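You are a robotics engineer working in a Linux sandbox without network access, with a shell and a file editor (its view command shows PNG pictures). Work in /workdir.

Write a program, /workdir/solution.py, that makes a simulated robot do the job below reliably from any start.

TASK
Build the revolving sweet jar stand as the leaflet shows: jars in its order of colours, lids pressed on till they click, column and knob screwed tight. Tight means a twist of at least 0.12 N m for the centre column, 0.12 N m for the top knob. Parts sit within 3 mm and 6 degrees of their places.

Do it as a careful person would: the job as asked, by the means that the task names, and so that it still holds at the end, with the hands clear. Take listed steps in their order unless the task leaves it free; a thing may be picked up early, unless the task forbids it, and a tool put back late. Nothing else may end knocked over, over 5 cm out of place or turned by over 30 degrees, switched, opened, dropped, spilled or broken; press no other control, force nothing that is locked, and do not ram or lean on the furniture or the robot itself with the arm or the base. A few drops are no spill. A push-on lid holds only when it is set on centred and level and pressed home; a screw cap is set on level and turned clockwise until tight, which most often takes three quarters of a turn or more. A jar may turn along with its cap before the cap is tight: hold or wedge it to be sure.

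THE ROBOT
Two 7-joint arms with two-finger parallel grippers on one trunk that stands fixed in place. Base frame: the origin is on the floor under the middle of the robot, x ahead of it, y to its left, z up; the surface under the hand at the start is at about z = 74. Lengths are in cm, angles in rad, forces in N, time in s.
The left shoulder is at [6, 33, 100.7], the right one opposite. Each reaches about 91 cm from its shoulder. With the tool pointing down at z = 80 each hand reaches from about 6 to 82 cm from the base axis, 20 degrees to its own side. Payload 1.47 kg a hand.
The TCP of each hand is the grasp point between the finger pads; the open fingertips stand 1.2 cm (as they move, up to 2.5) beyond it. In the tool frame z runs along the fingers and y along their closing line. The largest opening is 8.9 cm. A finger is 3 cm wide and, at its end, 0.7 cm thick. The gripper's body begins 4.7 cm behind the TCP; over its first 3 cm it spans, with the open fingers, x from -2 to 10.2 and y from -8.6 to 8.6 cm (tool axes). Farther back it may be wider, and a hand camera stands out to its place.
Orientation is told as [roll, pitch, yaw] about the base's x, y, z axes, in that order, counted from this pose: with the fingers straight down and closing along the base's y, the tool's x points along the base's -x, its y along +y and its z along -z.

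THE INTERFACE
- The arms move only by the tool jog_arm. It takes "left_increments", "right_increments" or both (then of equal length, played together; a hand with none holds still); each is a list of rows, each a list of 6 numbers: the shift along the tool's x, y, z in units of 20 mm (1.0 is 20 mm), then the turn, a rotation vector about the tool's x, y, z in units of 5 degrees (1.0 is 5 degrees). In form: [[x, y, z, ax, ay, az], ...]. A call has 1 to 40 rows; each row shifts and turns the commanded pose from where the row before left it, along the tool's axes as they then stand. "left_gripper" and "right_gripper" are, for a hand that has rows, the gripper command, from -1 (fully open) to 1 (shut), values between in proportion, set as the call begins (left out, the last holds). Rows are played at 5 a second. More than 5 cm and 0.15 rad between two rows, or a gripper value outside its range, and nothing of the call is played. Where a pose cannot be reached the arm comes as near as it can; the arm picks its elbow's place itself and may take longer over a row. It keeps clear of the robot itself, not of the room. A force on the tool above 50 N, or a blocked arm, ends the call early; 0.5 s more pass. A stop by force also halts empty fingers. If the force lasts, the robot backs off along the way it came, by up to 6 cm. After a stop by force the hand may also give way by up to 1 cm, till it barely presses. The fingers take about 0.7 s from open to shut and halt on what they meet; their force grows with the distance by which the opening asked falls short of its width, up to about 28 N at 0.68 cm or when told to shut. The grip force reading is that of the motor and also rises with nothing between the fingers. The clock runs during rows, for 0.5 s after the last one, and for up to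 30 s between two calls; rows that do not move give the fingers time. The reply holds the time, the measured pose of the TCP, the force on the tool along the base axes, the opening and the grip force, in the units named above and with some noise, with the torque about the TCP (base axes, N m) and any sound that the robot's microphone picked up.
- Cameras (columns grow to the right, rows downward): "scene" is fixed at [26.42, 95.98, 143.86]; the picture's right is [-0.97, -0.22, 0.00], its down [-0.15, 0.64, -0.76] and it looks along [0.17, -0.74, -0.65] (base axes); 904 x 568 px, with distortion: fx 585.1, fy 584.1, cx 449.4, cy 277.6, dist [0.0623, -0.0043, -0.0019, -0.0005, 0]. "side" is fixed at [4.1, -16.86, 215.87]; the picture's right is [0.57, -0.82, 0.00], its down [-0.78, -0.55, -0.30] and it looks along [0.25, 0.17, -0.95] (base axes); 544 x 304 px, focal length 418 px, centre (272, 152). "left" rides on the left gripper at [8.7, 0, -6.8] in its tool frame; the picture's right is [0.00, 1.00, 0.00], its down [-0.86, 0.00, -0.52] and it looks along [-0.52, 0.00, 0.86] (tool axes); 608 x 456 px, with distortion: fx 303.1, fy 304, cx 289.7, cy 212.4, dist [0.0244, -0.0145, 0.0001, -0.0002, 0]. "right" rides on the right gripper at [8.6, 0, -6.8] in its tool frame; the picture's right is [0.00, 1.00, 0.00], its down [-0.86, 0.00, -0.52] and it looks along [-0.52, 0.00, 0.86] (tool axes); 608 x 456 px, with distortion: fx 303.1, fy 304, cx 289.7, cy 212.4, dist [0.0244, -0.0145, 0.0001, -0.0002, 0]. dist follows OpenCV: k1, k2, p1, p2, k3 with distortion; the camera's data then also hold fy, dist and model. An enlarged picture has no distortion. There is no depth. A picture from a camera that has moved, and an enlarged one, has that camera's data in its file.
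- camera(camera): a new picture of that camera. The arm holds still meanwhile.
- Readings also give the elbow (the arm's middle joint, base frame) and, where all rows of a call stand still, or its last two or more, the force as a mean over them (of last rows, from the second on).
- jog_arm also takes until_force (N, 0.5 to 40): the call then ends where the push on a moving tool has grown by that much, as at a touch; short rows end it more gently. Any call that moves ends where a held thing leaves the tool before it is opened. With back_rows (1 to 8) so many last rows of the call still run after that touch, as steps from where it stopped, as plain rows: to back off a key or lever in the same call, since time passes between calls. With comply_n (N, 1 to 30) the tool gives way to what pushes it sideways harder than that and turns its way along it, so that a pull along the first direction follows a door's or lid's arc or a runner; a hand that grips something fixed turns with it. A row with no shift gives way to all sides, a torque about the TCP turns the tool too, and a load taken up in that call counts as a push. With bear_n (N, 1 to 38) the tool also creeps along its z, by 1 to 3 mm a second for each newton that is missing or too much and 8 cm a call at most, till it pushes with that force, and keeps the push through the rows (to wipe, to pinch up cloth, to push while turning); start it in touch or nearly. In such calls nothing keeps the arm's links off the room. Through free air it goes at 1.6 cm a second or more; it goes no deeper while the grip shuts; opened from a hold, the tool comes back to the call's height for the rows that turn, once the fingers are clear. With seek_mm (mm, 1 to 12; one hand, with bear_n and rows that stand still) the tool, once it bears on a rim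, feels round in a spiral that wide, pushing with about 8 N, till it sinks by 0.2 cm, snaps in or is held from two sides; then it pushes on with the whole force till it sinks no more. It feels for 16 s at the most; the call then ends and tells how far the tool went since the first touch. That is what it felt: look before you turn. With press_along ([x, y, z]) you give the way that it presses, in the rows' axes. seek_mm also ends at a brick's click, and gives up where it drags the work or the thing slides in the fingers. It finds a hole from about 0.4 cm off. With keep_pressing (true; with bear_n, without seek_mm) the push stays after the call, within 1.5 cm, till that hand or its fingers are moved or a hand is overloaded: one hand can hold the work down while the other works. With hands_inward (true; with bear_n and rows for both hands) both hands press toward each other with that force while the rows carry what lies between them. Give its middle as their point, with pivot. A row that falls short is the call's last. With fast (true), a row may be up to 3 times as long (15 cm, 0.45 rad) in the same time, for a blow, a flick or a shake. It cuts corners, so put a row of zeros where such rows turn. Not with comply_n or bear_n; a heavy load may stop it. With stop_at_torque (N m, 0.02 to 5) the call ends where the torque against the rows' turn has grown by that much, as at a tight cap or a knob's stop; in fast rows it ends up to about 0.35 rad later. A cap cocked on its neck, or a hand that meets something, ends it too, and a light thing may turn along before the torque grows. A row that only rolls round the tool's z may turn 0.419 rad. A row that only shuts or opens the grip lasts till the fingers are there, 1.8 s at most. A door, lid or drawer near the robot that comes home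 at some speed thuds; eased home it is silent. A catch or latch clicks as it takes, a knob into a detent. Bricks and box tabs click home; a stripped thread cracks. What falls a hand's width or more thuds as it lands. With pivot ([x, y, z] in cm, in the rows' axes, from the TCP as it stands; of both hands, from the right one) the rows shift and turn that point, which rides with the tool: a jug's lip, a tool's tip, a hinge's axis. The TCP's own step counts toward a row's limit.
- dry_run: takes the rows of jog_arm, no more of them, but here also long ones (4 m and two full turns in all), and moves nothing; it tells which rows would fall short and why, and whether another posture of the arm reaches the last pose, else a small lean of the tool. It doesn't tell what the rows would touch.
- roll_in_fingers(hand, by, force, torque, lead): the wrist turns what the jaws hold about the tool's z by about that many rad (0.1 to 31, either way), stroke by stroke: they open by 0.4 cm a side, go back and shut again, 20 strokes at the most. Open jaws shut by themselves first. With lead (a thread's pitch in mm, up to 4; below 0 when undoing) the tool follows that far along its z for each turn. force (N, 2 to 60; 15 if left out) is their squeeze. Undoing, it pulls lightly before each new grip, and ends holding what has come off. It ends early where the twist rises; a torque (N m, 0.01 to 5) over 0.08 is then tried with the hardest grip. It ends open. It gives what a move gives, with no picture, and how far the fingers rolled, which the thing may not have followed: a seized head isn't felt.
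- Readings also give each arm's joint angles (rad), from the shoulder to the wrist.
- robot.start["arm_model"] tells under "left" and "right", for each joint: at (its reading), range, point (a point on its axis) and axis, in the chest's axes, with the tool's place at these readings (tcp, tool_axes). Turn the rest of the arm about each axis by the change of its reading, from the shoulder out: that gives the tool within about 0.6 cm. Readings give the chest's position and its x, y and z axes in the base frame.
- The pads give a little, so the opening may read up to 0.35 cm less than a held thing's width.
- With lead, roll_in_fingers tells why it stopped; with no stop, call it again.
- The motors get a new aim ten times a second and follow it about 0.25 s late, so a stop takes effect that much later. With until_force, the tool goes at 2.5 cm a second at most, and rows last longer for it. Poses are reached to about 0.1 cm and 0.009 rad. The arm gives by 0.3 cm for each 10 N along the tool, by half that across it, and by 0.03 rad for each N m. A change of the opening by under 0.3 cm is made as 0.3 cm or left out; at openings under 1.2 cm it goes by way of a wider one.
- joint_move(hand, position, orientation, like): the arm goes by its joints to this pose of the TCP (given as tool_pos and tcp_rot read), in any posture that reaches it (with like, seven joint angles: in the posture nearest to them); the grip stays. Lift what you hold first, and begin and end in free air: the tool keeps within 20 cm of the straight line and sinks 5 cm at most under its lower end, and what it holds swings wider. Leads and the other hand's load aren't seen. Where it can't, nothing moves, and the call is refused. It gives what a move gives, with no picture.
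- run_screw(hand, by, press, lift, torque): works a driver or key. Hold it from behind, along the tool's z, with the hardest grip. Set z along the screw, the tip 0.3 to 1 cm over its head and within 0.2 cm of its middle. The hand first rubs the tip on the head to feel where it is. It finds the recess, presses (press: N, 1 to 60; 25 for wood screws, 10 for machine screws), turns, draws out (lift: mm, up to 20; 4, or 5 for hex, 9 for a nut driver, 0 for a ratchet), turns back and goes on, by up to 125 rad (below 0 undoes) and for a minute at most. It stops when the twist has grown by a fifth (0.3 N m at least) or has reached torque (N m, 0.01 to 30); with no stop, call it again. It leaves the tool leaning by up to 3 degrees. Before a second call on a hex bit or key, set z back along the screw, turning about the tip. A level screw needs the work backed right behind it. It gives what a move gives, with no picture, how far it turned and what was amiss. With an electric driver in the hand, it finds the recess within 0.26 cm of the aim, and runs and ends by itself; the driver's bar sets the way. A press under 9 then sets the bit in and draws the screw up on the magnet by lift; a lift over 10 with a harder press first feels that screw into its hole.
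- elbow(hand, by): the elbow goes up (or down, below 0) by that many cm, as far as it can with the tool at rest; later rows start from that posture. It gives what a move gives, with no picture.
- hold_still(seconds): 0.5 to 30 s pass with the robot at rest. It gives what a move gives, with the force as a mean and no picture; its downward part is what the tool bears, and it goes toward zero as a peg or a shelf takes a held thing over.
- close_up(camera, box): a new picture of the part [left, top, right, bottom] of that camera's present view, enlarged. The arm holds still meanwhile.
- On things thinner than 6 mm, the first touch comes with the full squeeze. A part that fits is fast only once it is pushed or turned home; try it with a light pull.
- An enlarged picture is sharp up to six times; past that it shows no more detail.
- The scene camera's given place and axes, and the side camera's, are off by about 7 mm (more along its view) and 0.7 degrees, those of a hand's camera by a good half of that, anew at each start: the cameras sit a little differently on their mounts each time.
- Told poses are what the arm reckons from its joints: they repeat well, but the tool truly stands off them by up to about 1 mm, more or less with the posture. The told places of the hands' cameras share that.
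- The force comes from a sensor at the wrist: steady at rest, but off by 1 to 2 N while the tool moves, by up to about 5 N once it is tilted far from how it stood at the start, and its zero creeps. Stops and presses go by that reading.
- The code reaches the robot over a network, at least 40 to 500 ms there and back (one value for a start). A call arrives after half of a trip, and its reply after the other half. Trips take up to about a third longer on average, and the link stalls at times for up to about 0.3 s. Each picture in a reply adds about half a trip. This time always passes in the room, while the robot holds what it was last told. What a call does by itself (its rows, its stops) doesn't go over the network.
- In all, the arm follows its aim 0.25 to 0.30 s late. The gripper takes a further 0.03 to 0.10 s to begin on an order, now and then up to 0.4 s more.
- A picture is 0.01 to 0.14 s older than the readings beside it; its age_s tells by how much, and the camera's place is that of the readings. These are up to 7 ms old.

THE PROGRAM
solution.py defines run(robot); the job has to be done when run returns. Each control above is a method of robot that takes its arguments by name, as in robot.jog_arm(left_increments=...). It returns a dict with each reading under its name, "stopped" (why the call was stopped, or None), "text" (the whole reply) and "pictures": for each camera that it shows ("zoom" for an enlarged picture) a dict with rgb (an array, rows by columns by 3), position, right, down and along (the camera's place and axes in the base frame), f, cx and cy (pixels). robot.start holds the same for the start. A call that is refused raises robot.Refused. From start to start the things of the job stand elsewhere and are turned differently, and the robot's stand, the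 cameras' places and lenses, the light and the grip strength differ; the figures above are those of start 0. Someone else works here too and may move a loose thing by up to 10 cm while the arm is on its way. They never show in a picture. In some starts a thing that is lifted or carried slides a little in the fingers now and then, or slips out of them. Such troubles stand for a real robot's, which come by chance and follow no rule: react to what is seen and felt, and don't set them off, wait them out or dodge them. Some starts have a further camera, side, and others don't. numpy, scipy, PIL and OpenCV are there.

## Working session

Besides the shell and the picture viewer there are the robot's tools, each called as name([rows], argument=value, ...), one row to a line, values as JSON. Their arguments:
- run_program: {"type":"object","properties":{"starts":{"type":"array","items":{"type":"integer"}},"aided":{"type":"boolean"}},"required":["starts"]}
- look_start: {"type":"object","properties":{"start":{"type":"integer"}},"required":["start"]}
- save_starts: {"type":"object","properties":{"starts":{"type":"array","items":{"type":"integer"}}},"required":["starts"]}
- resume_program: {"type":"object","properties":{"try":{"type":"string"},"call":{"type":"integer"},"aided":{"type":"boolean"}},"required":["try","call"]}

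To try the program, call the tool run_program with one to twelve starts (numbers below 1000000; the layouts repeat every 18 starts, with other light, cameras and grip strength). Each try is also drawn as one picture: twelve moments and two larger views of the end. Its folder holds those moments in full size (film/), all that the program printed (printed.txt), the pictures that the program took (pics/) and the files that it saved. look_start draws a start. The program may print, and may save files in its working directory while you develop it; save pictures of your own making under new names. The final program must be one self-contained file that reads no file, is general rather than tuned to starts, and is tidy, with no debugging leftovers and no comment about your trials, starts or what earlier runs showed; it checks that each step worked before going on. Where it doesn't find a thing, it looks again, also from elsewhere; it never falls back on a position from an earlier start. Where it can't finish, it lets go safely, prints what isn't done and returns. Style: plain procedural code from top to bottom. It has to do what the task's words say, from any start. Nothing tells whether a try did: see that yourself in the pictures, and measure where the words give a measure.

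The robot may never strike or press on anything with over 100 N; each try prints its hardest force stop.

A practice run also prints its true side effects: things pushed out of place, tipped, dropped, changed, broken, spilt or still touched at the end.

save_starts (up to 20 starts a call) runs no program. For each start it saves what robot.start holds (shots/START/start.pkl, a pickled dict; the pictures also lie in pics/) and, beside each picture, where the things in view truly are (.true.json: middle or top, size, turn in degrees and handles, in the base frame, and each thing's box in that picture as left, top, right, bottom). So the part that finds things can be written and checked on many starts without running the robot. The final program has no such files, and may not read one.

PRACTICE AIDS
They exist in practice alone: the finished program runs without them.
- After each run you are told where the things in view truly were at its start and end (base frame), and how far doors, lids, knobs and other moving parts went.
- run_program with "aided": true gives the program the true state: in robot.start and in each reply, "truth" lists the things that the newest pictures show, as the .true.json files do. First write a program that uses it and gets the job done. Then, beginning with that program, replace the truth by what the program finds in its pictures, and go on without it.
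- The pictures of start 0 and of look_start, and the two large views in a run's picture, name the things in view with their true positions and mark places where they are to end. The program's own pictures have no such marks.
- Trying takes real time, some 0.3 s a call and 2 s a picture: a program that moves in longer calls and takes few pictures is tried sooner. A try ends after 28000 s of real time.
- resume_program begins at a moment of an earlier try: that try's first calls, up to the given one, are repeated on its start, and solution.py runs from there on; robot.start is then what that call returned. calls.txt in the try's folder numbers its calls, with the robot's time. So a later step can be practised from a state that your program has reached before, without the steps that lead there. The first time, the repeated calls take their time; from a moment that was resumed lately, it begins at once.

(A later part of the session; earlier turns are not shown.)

```bash
cd /workdir && ls && wc -l src/*.py && cat src/a_const.py src/b_geom.py
```

```text
__pycache__
dev
layouts.txt
pics
runs
shots
solution.py
src
src_v1
src_v2
src_v3
src_v4
start0
v
  114 src/a_const.py
  162 src/b_geom.py
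  289 src/c_vision.py
  202 src/c_vision2.py
  254 src/d_motion.py
  104 src/e_search.py
  272 src/f_handle.py
  349 src/g_build.py
 1746 total
"""Builds the revolving sweet jar stand. Lengths in cm, angles in rad, forces in N."""
import cv2
import numpy as np
from scipy.optimize import least_squares
from scipy.spatial.transform import Rotation

EX, EY, EZ = np.eye(3)
UPRIGHT = np.eye(3)
TOOL_DOWN = np.diag([-1.0, 1.0, -1.0])
FULL_GAP = 8.88
UPPER_ARM, FOREARM, FOREARM_DROOP, WRIST_OFFSET, WRIST_LENGTH = 29.8, 35.1, 0.226, 7.6, 24.7

# Straight edges of the open +y finger in the tool frame; the other finger is its mirror image.
FINGER_EDGES = [
    ((-1.442, 4.440, 0.70), (-1.444, 4.441, -3.20), 24),
    ((-1.100, 4.433, 1.048), (1.100, 4.430, 1.046), 20),
    ((1.614, 5.125, 0.85), (1.619, 5.125, -0.10), 14),
    ((1.428, 4.750, 1.144), (1.428, 5.100, 1.144), 8),
    ((0.806, 5.824, -0.50), (0.810, 5.826, -1.30), 12),
]

# The parts are turned shapes. profile: (radius, height) outline of the solid;
# circles: edges that show in a picture; sides: walls whose silhouettes show;
# patch: radius, height and filled share of the disc that holds its colour.
SHAPES = {
    'foot': dict(
        profile=[(0, 0), (7.2, 0), (7.2, .8), (1.6, 2.0), (1.6, 2.4), (.5, 2.4), (.5, 6.4), (.4, 6.5),
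                 (.4, 7.45), (.3, 7.6), (0, 7.6)],
        circles=[(7.19, .8), (1.59, 2.35), (.305, 7.6)],
        sides=[(.49, 2.9, .49, 6.2), (.41, 6.6, .41, 7.3)], patch=(7.0, .8, 1.0)),
    'bearing': dict(
        profile=[(.55, 0), (1.5, 0), (1.5, 1), (.68, 1), (.55, .87)],
        circles=[(1.49, 1.0), (.67, 1.0)],
        sides=[]),
    'large carrier': dict(
        profile=[(.55, 0), (9.4, 0), (9.4, .3), (1.3, .3), (1.3, 3), (.55, 3)],
        circles=[(9.38, .3), (1.29, 3.0), (.54, 3.0)],
        sides=[(1.29, .8, 1.29, 2.8)], rings=(4, 6.1)),
    'small carrier': dict(
        profile=[(.55, 0), (8.5, 0), (8.5, .3), (1.3, .3), (1.3, 3), (.55, 3)],
        circles=[(8.48, .3), (1.29, 3.0), (.54, 3.0)],
        sides=[(1.29, .8, 1.29, 2.8)], rings=(3, 5.2)),
    'column': dict(
        profile=[(0, 0), (1.6, 0), (1.6, 1.4), (1.2, 1.4), (1.2, 7.0), (1.6, 7.0), (1.6, 7.4), (.5, 7.4),
                 (.5, 11.4), (.4, 11.5), (.4, 12.45), (.3, 12.6), (0, 12.6)],
        circles=[(1.59, 0), (1.59, 1.4), (1.59, 7.0), (1.59, 7.4), (.305, 12.6)],
        sides=[(1.59, .1, 1.59, 1.3), (1.19, 1.6, 1.19, 6.8), (.49, 7.7, .49, 11.2), (.41, 11.6, .41, 12.3)],
        patch=(4.0, 3.7, .35)),
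    'knob': dict(
        profile=[(0, 0), (1.1, 0), (1.1, 1.3), (1.38, 1.7), (1.38, 2.8), (.8, 3.5), (0, 3.5)],
        circles=[(1.09, 0), (1.09, 1.3), (1.36, 2.8), (.78, 3.5)],
        sides=[(1.09, .1, 1.09, 1.2), (1.36, 1.8, 1.36, 2.7), (1.28, 2.9, .86, 3.4)], patch=(1.9, 1.8, .6)),
    'jar': dict(
        profile=[(0, 0), (2.6, 0), (2.6, 4.6), (2.0, 5.1), (2.0, 6.2), (1.75, 6.2), (1.75, 4.6), (0, 4.6)],
        circles=[(2.62, 1.9), (2.62, 3.55), (2.6, 4.6), (2.0, 6.0), (1.75, 6.17)],
        sides=[(2.6, .4, 2.6, 4.5)], patch=(2.7, 3.3, .9),
        fallen=dict(circles=[(2.6, .03), (2.62, 1.9), (2.62, 3.55), (2.0, 6.17)],
                    sides=[(2.6, .2, 2.6, 4.5), (2.5, 4.7, 2.1, 5.0), (2.0, 5.2, 2.0, 6.1)])),
    'lid': dict(
        profile=[(0, 0), (2.35, 0), (2.35, 1.0), (.7, 1.15), (.9, 1.7), (.9, 2.3), (.58, 2.6), (0, 2.6)],
        circles=[(2.33, 1.0), (.89, 2.3), (.58, 2.6)],
        sides=[], fallen=dict(circles=[(2.33, 0), (2.0, 0), (2.33, 1.0), (.89, 2.3)], sides=[(2.33, .1, 2.33, .9)])),
}
RING_CIRCLES = [(2.9, 1.2), (2.69, 1.0)]

# How a part is held: its width there, and how far the fingertips stay above its bottom.
GRIPS = {'bearing': (3.0, .15), 'large carrier': (2.6, 1.4), 'small carrier': (2.6, 1.4), 'column': (3.2, 6.2),
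         'knob': (2.75, 1.3), 'jar': (5.2, 2.6), 'lid': (1.8, 1.3)}
# Parts that have fallen over. tilt: how far from upright they rest; width, along: where they are held;
# leans: leans of the hand (above 0 with the camera up) that leave room over the table before and after righting;
# righted: the tilt at which they are let go to stand.
FALLEN = {
    'column': dict(tilt=np.pi / 2, width=2.4, along=4.3, leans=(.85, -.52), righted=0.0),
    'knob': dict(tilt=np.pi / 2, width=2.75, along=2.55, leans=(1.05, -.52), righted=0.0),
    'jar': dict(tilt=np.pi / 2, width=5.2, along=3.2, leans=(.85, -.55), righted=0.0),
    'lid': dict(tilt=2.41, width=4.7, along=0.5, leans=(1.05, -.52), righted=0.84),
}
SLACK = 1.6  # how much wider than a part the fingers open
SITE, LOWER_SITE = 16.0, 12.5  # within these radii the finished stand and its lower tier are in the hand's way
SLIDE = 4.2  # how far the stand is slid aside to free a part that has got under it
CRUISE = 4.5  # least height over the table, beyond the usual clearance, of a hand on its way

# Heights over the table at which the parts on the axis sit before they are screwed down, and where their spindles end.
LEVELS = {'lower bearing': 2.4, 'large carrier': 3.4, 'column': 6.95, 'upper bearing': 14.0, 'small carrier': 15.0,
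          'knob': 18.8}
SPINDLE_TIPS = (7.6, 19.2)
THREAD_PITCH, TORQUE = 1.25, 0.26  # mm, N m
THREAD_TURN = {'column': 18.7, 'knob': 37.5}  # how far they turn from the thread's start until they are home

# The leaflet's jars, anticlockwise from above.
LOWER_JARS = ['red', 'yellow', 'green', 'purple']
UPPER_JARS = ['orange', 'blue', 'white']

# Name, kind and colour of every part, the most striking ones first.
PARTS = ([('foot', 'foot', 'green'), ('large carrier', 'large carrier', None), ('small carrier', 'small carrier', None)]
         + [(c + ' jar', 'jar', c) for c in LOWER_JARS + UPPER_JARS if c != 'white']
         + [('column', 'column', 'green'), ('knob', 'knob', 'yellow')]
         + [(f'lid {n}', 'lid', None) for n in range(1, 8)]
         + [('white jar', 'jar', 'white'), ('bearing 1', 'bearing', None), ('bearing 2', 'bearing', None)])

# Hues as (red over green, green over blue) in logarithms, counted from the hue of the table.
HUES = dict(red=(.7, -.2), yellow=(.1, .65), green=(-.6, .15), purple=(.11, -.65), orange=(.45, .4),
            blue=(-.31, -.7), white=(-.1, -.17))
CELL = 0.2  # size of a pixel in a picture that is laid flat on the table

S = {}  # what the program knows at the moment: readings, calibration, places of things


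class Trouble(Exception):
    """A step could not be done."""


class DeadEnd(Trouble):
    """A step could not be done, and trying it again is of no use."""


# ---------------------------------------------------------------- geometry

def unit(v):
    return v / np.maximum(np.linalg.norm(v, axis=-1, keepdims=True), 1e-9)


def turn(vector):
    return Rotation.from_rotvec(vector).as_matrix()


def turn_between(Ra, Rb):
    """Rotation vector, in the base frame, that takes Ra to Rb."""
    return Rotation.from_matrix(Rb @ Ra.T).as_rotvec()


def heading(angle):
    return np.array([np.cos(angle), np.sin(angle), 0.0])


def bearing_of(v):
    return np.arctan2(v[1], v[0])


def apart(a, b):
    return float(np.hypot(a[0] - b[0], a[1] - b[1]))


def wrap(angle, period=2 * np.pi):
    return (angle + period / 2) % period - period / 2


def tool_axes(side, lean=0.0):
    """Fingers down with the camera at the bearing `side`, then leant so that the camera rises."""
    return turn(EZ * (side + np.pi)) @ TOOL_DOWN @ turn(EY * lean)


def tip_length(gap):
    """How far the fingertips stand beyond the TCP at this opening."""
    return np.sqrt(5.5 ** 2 - (3.5465 - (FULL_GAP - gap) / 2) ** 2) - 3.0


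def thing(kind, origin, axes=UPRIGHT, **more):
    return dict(kind=kind, o=np.array(origin, float), R=axes, **more)


def into_frame(part, p, R):
    return dict(part, o=(part['o'] - p) @ R, R=R.T @ part['R'])


def out_of_frame(part, p, R):
    return dict(part, o=p + R @ part['o'], R=R @ part['R'])


def pieces(part):
    """A part and all that has been built onto it."""
    riders = [out_of_frame(rider, part['o'], part['R']) for rider in part.get('riders', ())]
    return [dict(part, riders=()), *riders]


def height_of(kind):
    return max(z for _, z in SHAPES[kind]['profile'])


def radius_of(kind):
    return max(r for r, _ in SHAPES[kind]['profile'])


def middle_of(part):
    return part['o'] + part['R'][:, 2] * height_of(part['kind']) / 2


def alike(a, b, tolerance):
    """Whether two parts are in the same place, at both ends of their axes."""
    return all(np.linalg.norm(a['o'] - b['o'] + (a['R'] - b['R'])[:, 2] * z) < tolerance for z in (0, height_of(a['kind'])))


def ring_offsets(kind):
    """Middles of a carrier's rings in its own frame, anticlockwise from above."""
    count, radius = SHAPES[kind].get('rings', (0, 0))
    return [radius * heading(2 * np.pi * k / count) for k in range(count)]


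def circle(r, z, count, middle=np.zeros(3)):
    a = (np.arange(count) + 0.3) * 2 * np.pi / count
    return (middle + np.stack([r * np.cos(a), r * np.sin(a), z + 0 * a], 1),
            np.stack([-np.sin(a), np.cos(a), 0 * a], 1))


def segment(a, b, count):
    a, b = np.array(a, float), np.array(b, float)
    return np.linspace(a, b, count), np.tile(unit(b - a), (count, 1))


def joined(curves):
    return np.vstack([c[0] for c in curves]), np.vstack([c[1] for c in curves])


def hull_points(part):
    """Points all over a part's surface, in the base frame."""
    points = [circle(r, z, 12)[0] for r, z in SHAPES[part['kind']]['profile']]
    return part['o'] + np.vstack(points) @ part['R'].T


def upright(part):
    return part['R'][2, 2] > 0.9


def bottom_of(part):
    return hull_points(part)[:, 2].min()


def aloft(part):
    """Whether a part rests on something higher than the table."""
    return bottom_of(part) > S['table'] + 0.5


def tilt_of(part):
    return np.arctan2(np.hypot(*part['R'][:2, 2]), part['R'][2, 2])


def tilted_axes(angle, tilt):
    """Axes of a part whose top leans by `tilt` toward this bearing."""
    return turn(EZ * angle) @ turn(EY * tilt)


def levelled(part, tilt=0.0):
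    """The axes of a part turned the shortest way to stand, or to rest at a tilt with the hand above it."""
    if tilt:
        return tilted_axes(bearing_of(part['R'][:, 2]), tilt)
    return turn(unit(np.cross(part['R'][:, 2], EZ)) * tilt_of(part)) @ part['R']


def resting(part, R, spot, height):
    """The part at rest on the table with these axes, the point at `height` on its axis over the spot."""
    origin = np.array([spot[0], spot[1], 0.0]) - R[:, 2] * height
    origin[2] = S['table'] + max(r * np.hypot(*R[:2, 2]) - z * R[2, 2] for r, z in SHAPES[part['kind']]['profile'])
    return dict(part, o=origin, R=R)


def posts(part, within=False):
    """Upright cylinders (x, y, radius, top) that enclose a part, or that stay `within` the ends of a lying one."""
    if part.get('riders'):
        return np.vstack([posts(piece) for piece in pieces(part)])
    profile = np.array(SHAPES[part['kind']]['profile'], float)
    if upright(part):
        profile = np.array([v for v in profile if not ((profile >= v).all(1) & (profile > v).any(1)).any()])
    else:
        steps = [np.linspace(a, b, 2 + int(abs(b[1] - a[1]))) for a, b in zip(profile[1:], profile[2:-1])]
        profile = np.vstack(steps)
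        if within:
            profile[:, 1] = np.clip(profile[:, 1], profile[:, 0], height_of(part['kind']) - profile[:, 0])
    middles = part['o'] + np.outer(profile[:, 1], part['R'][:, 2])
    rim = profile[:, 0] * np.hypot(*part['R'][:2, 2])
    return np.column_stack([middles[:, :2], profile[:, 0], middles[:, 2] + rim])


def overlap(a, b):
    """Whether two parts would take up the same piece of table."""
    pa, pb = posts(a, True), posts(b, True)
    return bool((np.linalg.norm(pa[:, None, :2] - pb[:, :2], axis=2) < pa[:, None, 2] + pb[:, 2] - 0.7).any())
```

```bash
cd /workdir && cat src/c_vision.py
```

```text
# ---------------------------------------------------------------- pictures

def picture_axes(picture):
    u, _, vt = np.linalg.svd(np.array([picture['right'], picture['down'], picture['along']]))
    return u @ vt


def plain_view(picture):
    """A picture without distortion, with its camera's told place."""
    rgb = np.ascontiguousarray(picture['rgb'][..., :3])
    if 'dist' in picture:
        lens = np.array([[picture['f'], 0, picture['cx']], [0, picture['fy'], picture['cy']], [0, 0, 1]])
        square = lens.copy()
        square[1, 1] = picture['f']
        rgb = cv2.undistort(rgb, lens, np.array(picture['dist'], float), None, square)
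    return dict(rgb=rgb, f=picture['f'], c=np.array([picture['cx'], picture['cy']]), cache={},
                C=np.array(picture['position'], float), A=picture_axes(picture))


def nudged(view, offset):
    """The view with its camera shifted and turned, both along the camera's own axes."""
    return dict(view, C=view['C'] + offset[:3] @ view['A'], A=turn(offset[3:]).T @ view['A'])


def project(view, points):
    d = (points - view['C']) @ view['A'].T
    return view['f'] * d[..., :2] / np.maximum(d[..., 2:], 0.5) + view['c']


def hand_view(hand, picture):
    """A hand camera's picture with the corrected camera, the tool's pose and where the fingers hide things."""
    arm, view = S[hand], plain_view(picture)
    R = view['A'].T @ arm['mount axes']
    p = view['C'] - R @ arm['mount']
    view = dict(nudged(view, arm['offset']), p=p, R=R, hand=hand)
    view['fingers'] = np.zeros(view['rgb'].shape[:2], np.uint8)
    for box in finger_boxes(gap(hand)):
        corners = project(view, p + box @ R.T)
        cv2.fillConvexPoly(view['fingers'], cv2.convexHull(np.round(corners).astype(np.int32)), 1)
    return view


def finger_boxes(opening):
    """Corners of boxes round the fingers and their links, in the tool frame."""
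    y, tip = opening / 2, tip_length(opening)
    sizes = [(1.7, y - .08, y + .8, tip + .05, tip - 5.0), (1.1, y + .5, y + 1.5, tip - 1.3, tip - 5.0),
             (1.5, y + .1, y + 3.0, tip - 4.2, tip - 6.2), (1.5, y + .5, y + 4.4, tip - 5.6, tip - 7.5)]
    return [np.array([(x, side * v, z) for x in (-w, w) for v in (y0, y1) for z in (z0, z1)])
            for w, y0, y1, z0, z1 in sizes for side in (1, -1)]


def look(hand, points=None, margin=0.0):
    """A new picture of a hand's camera: all of it, or enlarged to show these points and a margin."""
    if points is None:
        return hand_view(hand, S['robot'].camera(camera=hand)['pictures'][hand])
    arm = S[hand]
    p, R = pose(hand)
    camera = nudged(dict(arm['lens'], C=p + R @ arm['mount'], A=arm['mount axes'] @ R.T), arm['offset'])
    pixels = project(camera, points)
    pad = margin * camera['f'] / np.linalg.norm(points.mean(0) - camera['C'])
    low, high = pixels.min(0) - pad, pixels.max(0) + pad
    frame = arm['lens']['size']
    size = frame * np.clip(((high - low) / frame).max(), 0.2, 0.98)
    corner = np.clip((low + high - size) / 2, 0, frame - size)
    box = [int(v) for v in (*corner, *(corner + size))]
    return hand_view(hand, S['robot'].close_up(camera=hand, box=box)['pictures']['zoom'])


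def slopes(view, blur):
    """Gradients of brightness and hue, and the size that grain alone gives them."""
    if blur not in view['cache']:
        logs = np.log(view['rgb'].astype(np.float32) + 12)
        tones = np.dstack([logs.mean(2), 2 * (logs[..., 0] - logs[..., 1]), 2 * (logs[..., 1] - logs[..., 2])])
        tones = cv2.GaussianBlur(tones, (0, 0), blur)
        gx, gy = (cv2.Sobel(tones, -1, i, 1 - i) * (blur * 2.5 / 8) for i in (1, 0))
        grain = float(np.percentile(np.linalg.norm(gx[::4, ::4], axis=2), 40))
        view['cache'][blur] = gx, gy, max(grain, 0.008)
    return view['cache'][blur]


def edge_weight(slope, grain):
    return np.clip((slope - 1.5 * grain) / (slope + 1.5 * grain + 0.03), 0, 1)


def image_normals(view, points, tangents):
    pixels = project(view, points)
    along = unit(project(view, points + 0.01 * tangents) - pixels)
    return pixels, np.stack([along[:, 1], -along[:, 0]], 1)


def find_edges(view, points, tangents, reach):
    """For each model point the nearest clear edge across it: pixel, normal and weight."""
    gx, gy, grain = slopes(view, 1.2)
    pixels, normals = image_normals(view, points, tangents)
    steps = np.arange(-reach, reach + 0.1, 0.5)
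    grid = (pixels[:, None] + steps[None, :, None] * normals[:, None]).astype(np.float32)
    gx, gy = (cv2.remap(g, grid, None, cv2.INTER_LINEAR) for g in (gx, gy))
    slope = np.linalg.norm(gx * normals[:, None, :1] + gy * normals[:, None, 1:], axis=2)
    askew = np.linalg.norm(gx * normals[:, None, 1:] - gy * normals[:, None, :1], axis=2)
    square = np.clip(1.4 - 2 * (askew - grain) / (slope + 1e-6), 0, 1)
    inner = slope[:, 1:-1]
    merit = ((inner > slope[:, :-2]) & (inner >= slope[:, 2:])) * square[:, 1:-1]
    merit = merit * edge_weight(inner, grain) * np.exp(-0.5 * (steps[1:-1] / (0.6 * reach)) ** 2)
    rows, best = np.arange(len(points)), merit.argmax(1) + 1
    a, b, c = (slope[rows, best + k] for k in (-1, 0, 1))
    weights = np.where(merit.max(1) > 0, edge_weight(b, grain) * square[rows, best], 0)
    offsets = np.where(weights > 0, steps[best] + 0.25 * (a - c) / np.minimum(a - 2 * b + c, -1e-6), 0)
    return pixels + offsets[:, None] * normals, normals, weights


def edge_maps(view, blur):
    """How clear an edge each pixel has, for eight directions of its normal."""
    key = ('maps', blur)
    if key not in view['cache']:
        gx, gy, grain = slopes(view, blur)
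        xx, xy, yy = (gx * gx).sum(2), (gx * gy).sum(2), (gy * gy).sum(2)
        maps = []
        for angle in np.arange(8) * np.pi / 8:
            c, s = np.float32(np.cos(angle)), np.float32(np.sin(angle))
            across = np.sqrt(np.maximum(c * c * xx + 2 * c * s * xy + s * s * yy, 0))
            along = np.sqrt(np.maximum(s * s * xx - 2 * c * s * xy + c * c * yy, 0))
            maps.append(edge_weight(across, grain) * np.clip(1 - along / (across + 1e-6), 0, 1))
        view['cache'][key] = np.array(maps)
    return view['cache'][key]


def best_shift(view, points, tangents, reach, blur):
    """The shift in pixels, up to `reach`, that lays the model best on the picture's edges, and its merit."""
    maps, reach = edge_maps(view, blur), int(np.ceil(reach))
    pixels, normals = image_normals(view, points, tangents)
    bins = np.round(np.arctan2(normals[:, 1], normals[:, 0]) * 8 / np.pi).astype(int) % 8
    total = np.zeros((2 * reach + 1, 2 * reach + 1), np.float32)
    rows, cols = maps.shape[1:]
    for (u, v), k in zip(np.round(pixels).astype(int) - reach, bins):
        u0, v0, u1, v1 = max(u, 0), max(v, 0), min(u + 2 * reach + 1, cols), min(v + 2 * reach + 1, rows)
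        if u1 > u0 and v1 > v0:
            total[v0 - v:v1 - v, u0 - u:u1 - u] += maps[k, v0:v1, u0:u1]
    v, u = np.unravel_index(total.argmax(), total.shape)
    return np.array([u - reach, v - reach], float), float(total.max()) / len(points)


def hidden_by(part, points, eye):
    """Which of these points the part hides from the eye."""
    shape = SHAPES[part['kind']]
    if 'section' not in shape:
        corners = np.array(shape['profile']) * 100
        section = np.zeros((int(corners[:, 1].max()) + 3, int(corners[:, 0].max()) + 3), np.uint8)
        cv2.fillPoly(section, [np.round(corners + [0, 1]).astype(np.int32)], 1)
        shape['section'] = cv2.erode(section, np.ones((9, 9), np.uint8))
    section = shape['section']
    points, eye = (points - part['o']) @ part['R'], (eye - part['o']) @ part['R']
    rays, half = unit(eye - points), np.array([section.shape[1], 0, section.shape[0] / 2]) / 100
    hidden = np.linalg.norm(np.cross(half * EZ - points, rays), axis=1) < np.linalg.norm(half)
    steps = np.r_[np.arange(0.05, 1, 0.05), np.arange(1, 26, 0.15)]
    path = points[hidden, None] + steps[None, :, None] * rays[hidden, None]
    r = np.minimum(np.hypot(path[..., 0], path[..., 1]) * 100 + 0.5, section.shape[1] - 1).astype(int)
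    z = np.clip(path[..., 2] * 100 + 1.5, 0, section.shape[0] - 1).astype(int)
    hidden[hidden] = section[z, r].any(1)
    return hidden


def edges_of(part, eye):
    """Points and tangents of a part's edges as seen from the eye, hidden or not, in the base frame."""
    shape, eye = SHAPES[part['kind']], (eye - part['o']) @ part['R']
    if not upright(part):
        shape = shape.get('fallen', shape)
    curves = [circle(r, z, int(16 + 22 * r ** 0.75)) for r, z in shape['circles']]
    curves += [circle(r, z, 48, middle) for middle in ring_offsets(part['kind']) for r, z in RING_CIRCLES]
    for r0, z0, r1, z1 in shape['sides']:
        cosine = (r0 + (r1 - r0) / (z1 - z0) * (eye[2] - z0)) / max(np.hypot(eye[0], eye[1]), 1e-6)
        if abs(cosine) < 0.9:
            for side in (1, -1):
                out = heading(bearing_of(eye) + side * np.arccos(cosine))
                curves.append(segment(r0 * out + z0 * EZ, r1 * out + z1 * EZ, int(3 + 4 * (z1 - z0))))
    points, tangents = joined(curves)
    return part['o'] + points @ part['R'].T, tangents @ part['R'].T


def outline(view, part, others=()):
    """Those edges of a part and its riders that this view can show."""
    points, tangents = joined([edges_of(piece, view['C']) for piece in pieces(part)])
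    pixels = np.round(project(view, points)).astype(int)
    keep = ((pixels >= 4) & (pixels < np.array(view['rgb'].shape[1::-1]) - 4)).all(1)
    keep[keep] = view['fingers'][pixels[keep, 1], pixels[keep, 0]] == 0
    for body in [piece for whole in (part, *others) for piece in pieces(whole)]:
        keep[keep] = ~hidden_by(body, points[keep], view['C'])
    return points[keep], tangents[keep]


def fit(view, part, shifts, turns=(), span=1.0, swing=0.0, others=(), pivot=None):
    """Lays a part's edges on the picture.

    shifts and turns are the ways in which the part may have moved, each as long as it is likely to be.
    The first two shifts are searched `span` far, the first turn `swing` far. The result tells how many
    of its edge points were found (hits), and their share of those in view (score).
    """
    shifts, turns = np.array(shifts, float), np.array(turns, float).reshape(-1, 3)
    pivot = middle_of(part) if pivot is None else pivot

    def moved(points, x):
        return (points - pivot) @ turn(x[len(shifts):] @ turns).T + pivot + x[:len(shifts)] @ shifts

    def placed(x):
        return dict(part, o=moved(part['o'], x), R=turn(x[len(shifts):] @ turns) @ part['R'])

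    x = np.zeros(len(shifts) + len(turns))
    scale = view['f'] / np.linalg.norm(middle_of(part) - view['C'])
    points, tangents = outline(view, part, others)
    if len(points) < 15:
        return dict(part, score=0.0, hits=0.0)
    if swing:
        angles = np.linspace(-swing, swing, 2 * int(swing / 0.03) + 1)
        merits = [best_shift(view, (points - pivot) @ Q.T + pivot, tangents @ Q.T, min(span, 0.5) * scale, 2.5)[1]
                  for Q in turn(np.outer(angles, unit(turns[0])))]
        x[len(shifts)] = angles[np.argmax(merits)] / np.linalg.norm(turns[0])
    for reach, blur in ((span * scale, 2.5), (min(span, 0.4) * scale, 1.2), (9, 0), (6, 0), (4, 0), (3, 0), (3, 0)):
        points, tangents = outline(view, placed(x), others)
        if len(points) < 15:
            return dict(part, score=0.0, hits=0.0)
        if blur:
            middle = points.mean(0)
            per_shift = (project(view, middle + 0.01 * shifts[:2]) - project(view, middle)).T / 0.01
            x[:2] += np.linalg.lstsq(per_shift, best_shift(view, points, tangents, reach, blur)[0], rcond=None)[0]
            continue
        edges, normals, weights = find_edges(view, points, tangents, reach)
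        rest = (points - pivot - x[:len(shifts)] @ shifts) @ turn(x[len(shifts):] @ turns) + pivot

        def misses(x):
            return ((project(view, moved(rest, x)) - edges) * normals).sum(1)

        x = least_squares(lambda x: np.r_[weights * misses(x), x], x, loss='soft_l1', f_scale=reach / 4,
                          max_nfev=12).x
    hits = float(np.sum(np.minimum(weights / 0.3, 1) * (np.abs(misses(x)) < 1.5)))
    return dict(placed(x), score=hits / len(points), hits=hits)


def calibrate(hand):
    """Finds how a hand's camera truly sits on its mount, from the edges of the open fingers."""
    arm = S[hand]
    wide = S['robot'].camera(camera=hand)['pictures'][hand]
    size = np.array(wide['rgb'].shape[1::-1], float)
    arm['lens'] = dict(f=wide['f'], c=np.array([wide['cx'], wide['cy']]), size=size)
    p, R = pose(hand)
    fingers = []
    for side, (left, right) in ((-1, (0.03, 0.46)), (1, (0.52, 0.95))):
        box = [int(v) for v in np.array([left, 0.5, right, 0.93]) * np.tile(size, 2)]
        view = plain_view(S['robot'].close_up(camera=hand, box=box)['pictures']['zoom'])
        view.update(C=(view['C'] - p) @ R, A=view['A'] @ R)
        flip = np.array([1, side, 1])
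        fingers.append((view, *joined([segment(flip * a, flip * b, n) for a, b, n in FINGER_EDGES])))
    arm['mount'], arm['mount axes'] = view['C'], view['A']

    def refined(offset, targets):
        def misses(offset):
            return np.concatenate([w * ((project(nudged(view, offset), points) - edges) * normals).sum(1)
                                   for (view, points, _), (edges, normals, w) in zip(fingers, targets)])
        usual = np.array([0.3, 0.3, 0.5, 0.005, 0.005, 0.005])
        offset = least_squares(lambda x: np.r_[misses(x), 0.25 * x / usual], offset, loss='soft_l1',
                               f_scale=0.4, x_scale=usual, max_nfev=20).x
        return offset, misses(offset)

    tries = []
    for depth in (0.0, -0.8, 0.8):
        offset, targets = np.array([0, 0, depth, 0, 0, 0.0]), []
        for view, points, tangents in fingers:
            view = nudged(view, offset)
            pixels, normals = image_normals(view, points, tangents)
            targets.append((pixels + best_shift(dark_only(view), points, tangents, 110, 2.5)[0], normals, 1.0))
        offset, _ = refined(offset, targets)
        for reach in (12, 8, 5, 3, 3):
            targets = [find_edges(nudged(dark_only(view), offset), points, tangents, reach)
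                       for view, points, tangents in fingers]
            offset, misses = refined(offset, targets)
        seen = np.concatenate([w for _, _, w in targets]) > 0.4
        tries.append((float(np.mean(seen & (np.abs(misses) < 0.5))), offset))
    score, arm['offset'] = max(tries, key=lambda t: t[0])
    return score


def dark_only(view):
    """The view in grey with all that is light made even, so that the black fingers stand out."""
    if 'dark' not in view['cache']:
        grey = view['rgb'].max(2)
        level = 0.8 * np.percentile(grey, 75)
        view['cache']['dark'] = np.dstack([np.minimum(grey, level).astype(np.uint8)] * 3), {}
    rgb, cache = view['cache']['dark']
    return dict(view, rgb=rgb, cache=cache)
```

```bash
cd /workdir && cat src/c_vision2.py
```

```text
# ---------------------------------------------------------------- finding things on the table

def tones_of(rgb):
    """A picture's hues and brightness, in logarithms."""
    logs = cv2.GaussianBlur(np.log(rgb.astype(np.float32) + 8), (0, 0), 1.0)
    return logs[..., :2] - logs[..., 1:], logs.mean(2)


def laid_flat(view):
    """The picture as it lies on the table round the camera: spots, tones, hues and where it shows anything."""
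    if 'flat' not in view['cache']:
        steps = np.arange(-44, 44, CELL)
        x, y = np.meshgrid(round(view['C'][0]) + steps, round(view['C'][1]) + steps)
        spots = np.dstack([x, y, 0 * x + S['table']])
        pixels = project(view, spots).astype(np.float32)
        rgb = cv2.remap(view['rgb'], pixels, None, cv2.INTER_LINEAR)
        hidden = cv2.remap(view['fingers'] | (view['rgb'].max(2) == 0), pixels, None, cv2.INTER_NEAREST, borderValue=1)
        shown = cv2.dilate(hidden, disc(0.6)) == 0
        hues, light = tones_of(rgb)
        arm = S[view['hand']]
        if 'table hue' not in arm:
            arm['table hue'] = commonest_hue(hues[shown & (np.hypot(x - x.mean(), y - y.mean()) < 30)])
        hues -= arm['table hue']
        bare = shown & (np.linalg.norm(hues, axis=2) < 0.09)
        light -= np.median(light[bare]) if bare.any() else 0
        view['cache']['flat'] = dict(spots=spots, rgb=rgb, cache={}, shown=shown, hues=hues, light=light,
                                      bare=bare & (light > -0.7))
    return view['cache']['flat']


def commonest_hue(hues):
    counts, *edges = np.histogram2d(*hues.T, bins=100, range=[(-1, 1), (-1, 1)])
    peak = np.unravel_index(cv2.GaussianBlur(counts, (0, 0), 1.5).argmax(), counts.shape)
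    peak = np.array([edges[0][peak[0]], edges[1][peak[1]]])
    return np.median(hues[np.linalg.norm(hues - peak, axis=1) < 0.08], axis=0)


def disc(radius, hole=-1.0):
    steps = np.arange(-int(radius / CELL), int(radius / CELL) + 1) * CELL
    distance = np.hypot(*np.meshgrid(steps, steps))
    return ((distance <= radius) & (distance > hole)).astype(np.uint8)


def share(mask, kernel):
    return cv2.filter2D(mask.astype(np.float32), -1, kernel / np.float32(kernel.sum()))


def coloured(hues, colour):
    """Where hues, counted from the table's, are this colour."""
    if colour == 'white':
        return np.linalg.norm(hues - HUES[colour], axis=2) < 0.12
    names = [name for name in HUES if name != 'white']
    along = hues @ unit(np.array([HUES[name] for name in names])).T
    return (along.argmax(2) == names.index(colour)) & (along.max(2) > (0.4 if colour in ('blue', 'purple') else 0.25))


def colour_match(view, part):
    """How well a screw's coloured body covers its colour in the picture, from 0 to 1."""
    key = ('colour', part['colour'])
    if key not in view['cache']:
        hues = tones_of(view['rgb'])[0] - S[view['hand']]['table hue']
        view['cache'][key] = coloured(hues, part['colour']).astype(np.uint8)
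    mask = view['cache'][key]
    rims = [part['o'] + circle(r, z, 16)[0] @ part['R'].T for r, z in SHAPES[part['kind']]['profile'] if r > 0.6]
    body, near = np.zeros_like(mask), np.zeros_like(mask)
    for pair in zip(rims, rims[1:]):
        cv2.fillConvexPoly(body, cv2.convexHull(np.round(project(view, np.vstack(pair))).astype(np.int32)), 1)
    middle = np.mean(rims, axis=(0, 1))
    size = 1.6 * telling_height(part) * view['f'] / np.linalg.norm(middle - view['C'])
    cv2.circle(near, [int(v) for v in project(view, middle)], int(size), 1, -1)
    return np.count_nonzero(body & mask) / max(np.count_nonzero(body | (near & mask)), 1)


def roundness(flat, radius):
    """For each spot, how much of a circle of this radius round it lies on edges."""
    gx, gy, grain = slopes(flat, 1.2)
    xx, xy, yy = (gx * gx).sum(2), (gx * gy).sum(2), (gy * gy).sum(2)
    weight = edge_weight(np.sqrt(xx + yy), grain) * flat['shown'] / (xx + yy + 1e-9)
    steps = np.arange(-int(radius / CELL) - 3, int(radius / CELL) + 4) * CELL
    x, y = np.meshgrid(steps, steps)
    ring = np.exp(-0.5 * ((np.hypot(x, y) - radius) / (0.7 * CELL)) ** 2)
    angle = 2 * np.arctan2(y, x)
    return (cv2.filter2D(weight * (xx - yy), -1, ring * np.cos(angle) / ring.sum())
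            + cv2.filter2D(weight * 2 * xy, -1, ring * np.sin(angle) / ring.sum()))


def likely_spots(view, kind, colour):
    """Spots on the table, as the camera sees them, that look like this part, each with its merit."""
    flat, shape, above = laid_flat(view), SHAPES[kind], view['C'][2] - S['table']
    radius, height = shape['patch'][:2] if colour else shape['circles'][0]
    radius *= above / (above - height)
    if colour:
        mask = flat['shown'] & coloured(flat['hues'], colour)
        merit = (share(mask, disc(radius)) - share(mask, disc(radius + 2.5, radius + 1))) / shape['patch'][2]
    else:
        merit = 1.5 * roundness(flat, radius)
    around = disc(radius + 2.5, radius + 0.7)
    merit *= share(flat['bare'], around) > np.maximum(0.35 * share(flat['shown'], around), 0.15)
    merit, found = cv2.GaussianBlur(merit, (0, 0), 2.0 if colour else 0.5), []
    while merit.max() > 0.4 and len(found) < 14:
        row, col = np.unravel_index(merit.argmax(), merit.shape)
        found.append((float(merit[row, col]), flat['spots'][row, col]))
        cv2.circle(merit, (int(col), int(row)), int(radius / CELL), 0, -1)
    return found


def postures(part):
    """The ways in which a part may rest. Apart from the two screws, only a part that was lost can have fallen over."""
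    kind = part['kind']
    if 'rings' in SHAPES[kind]:
        return [turn(EZ * a) for a in np.arange(12) * np.pi / 6 / SHAPES[kind]['rings'][0]]
    if kind in THREAD_TURN or not upright(part) or (kind in FALLEN and part['name'] in S['last seen']):
        return [UPRIGHT] + [tilted_axes(a, FALLEN[kind]['tilt']) for a in np.arange(20) * np.pi / 10]
    return [UPRIGHT]


def fit_resting(view, part, span, others=()):
    turns = [0.15 * EZ] if 'rings' in SHAPES[part['kind']] or not upright(part) else []
    return fit(view, part, [EX, EY], turns, span, others=others)


def telling_height(part):
    """Where on its axis the colour or the circle lies by which a part is spotted."""
    shape = SHAPES[part['kind']]
    return shape['patch'][1] if part['colour'] else shape['circles'][0][1]


def likeliest(view, fits):
    """The best of several fits of one part. The shiny screws are judged by their colour as well as their edges."""
    return max(fits, key=lambda part: part['score'] + (part['kind'] in THREAD_TURN and colour_match(view, part)))


def recognise(view, part, spot):
    """The part in the posture that fits best where the camera sees it in line with this spot."""
    height, guesses = telling_height(part), []
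    for R in postures(part):
        guess = resting(part, R, spot, height)
        level = guess['o'][2] + R[2, 2] * height
        guess = resting(part, R, view['C'] + (spot - view['C']) * (level - view['C'][2]) / (spot[2] - view['C'][2]), height)
        points, tangents = outline(view, guess)
        if len(points) >= 15:
            reach = 0.8 * view['f'] / np.linalg.norm(spot - view['C'])
            guesses.append((best_shift(view, points, tangents, reach, 1.2)[1], guess))
    guesses = [guess for _, guess in sorted(guesses, key=lambda g: -g[0])[:5]]
    return likeliest(view, [fit_resting(view, guess, 0.8) for guess in guesses] or [dict(part, score=0.0)])


def on_leaflet(part):
    """Whether the part would stand where the leaflet is: then it is one of its drawings."""
    tall = S['leaflet'][S['leaflet'][:, 3] > S['table'] + 7]
    return bool((np.linalg.norm(tall[:, :2] - middle_of(part)[:2], axis=1) < 1.5).any())


def sightings(view, part):
    """All that passes for this part in a picture, each with its merit."""
    found = []
    for merit, spot in likely_spots(view, part['kind'], part['colour']):
        guess = recognise(view, part, spot)
        slant = apart(spot, view['C']) / (view['C'][2] - S['table'])
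        if guess['score'] > (0.36 if part['colour'] else 0.58 if upright(guess) else 0.75) and not on_leaflet(guess):
            found.append(dict(guess, merit=guess['score'] + 0.5 * min(merit, 1) - 0.15 * slant))
    return found


def spot_missing(views):
    """Looks through these pictures for all parts whose places are not known."""
    things = S['things']
    missing = [(name, kind, colour) for name, kind, colour in PARTS if name not in things and name not in S['used']]
    sorts = {(kind, colour): thing(kind, np.zeros(3), name=name, colour=colour) for name, kind, colour in missing}
    found = []
    for view in views:
        found += [guess for part in sorts.values() for guess in sightings(view, part)]
        view['cache'].clear()
    found.sort(key=lambda part: -part['merit'])
    for name, kind, colour in missing:
        wrong = [part for part in S['mistakes'] if part['kind'] == kind]
        for part in [part for part in found if (part['kind'], part['colour']) == (kind, colour)]:
            if not any(overlap(part, other) for other in things.values()) and sum(overlap(part, w) for w in wrong) < 2:
                things[name] = dict(part, name=name)
                break


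def spot_leaflet(views):
    """Posts that enclose what is paper-white and stands behind the parts, leaning back from the robot."""
    x, y = np.meshgrid(np.arange(40, 105, 1.0), np.arange(-50, 95, 1.0))
    paper, bare = np.zeros(x.shape, bool), np.zeros(x.shape, bool)
    for view in views:
        flat = laid_flat(view)
        cells = ((np.dstack([x, y]) - flat['spots'][0, 0, :2]) / CELL).astype(np.float32)
        white = flat['shown'] & coloured(flat['hues'], 'white') & (flat['light'] > -0.6)
        paper |= cv2.remap(share(white, disc(1.5)), cells, None, cv2.INTER_NEAREST) > 0.5
        bare |= cv2.remap(share(flat['bare'], disc(1.5)), cells, None, cv2.INTER_NEAREST) > 0.6
        view['cache'].clear()
    for part in S['things'].values():
        bare |= np.hypot(x - part['o'][0], y - part['o'][1]) < radius_of(part['kind']) + 1.5
    paper = cv2.morphologyEx((paper & ~bare).astype(np.uint8), cv2.MORPH_CLOSE, np.ones((5, 5), np.uint8))
    paper = cv2.morphologyEx(paper, cv2.MORPH_OPEN, np.ones((7, 7), np.uint8))
    depth = np.cumsum(paper, axis=1)
    keep = (paper > 0) & (depth < 22) & (x % 2 == 0) & (y % 2 == 0)
    return np.column_stack([x[keep], y[keep], 0 * x[keep] + 1.4, S['table'] + np.minimum(2.0 * depth[keep], 28)])
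```

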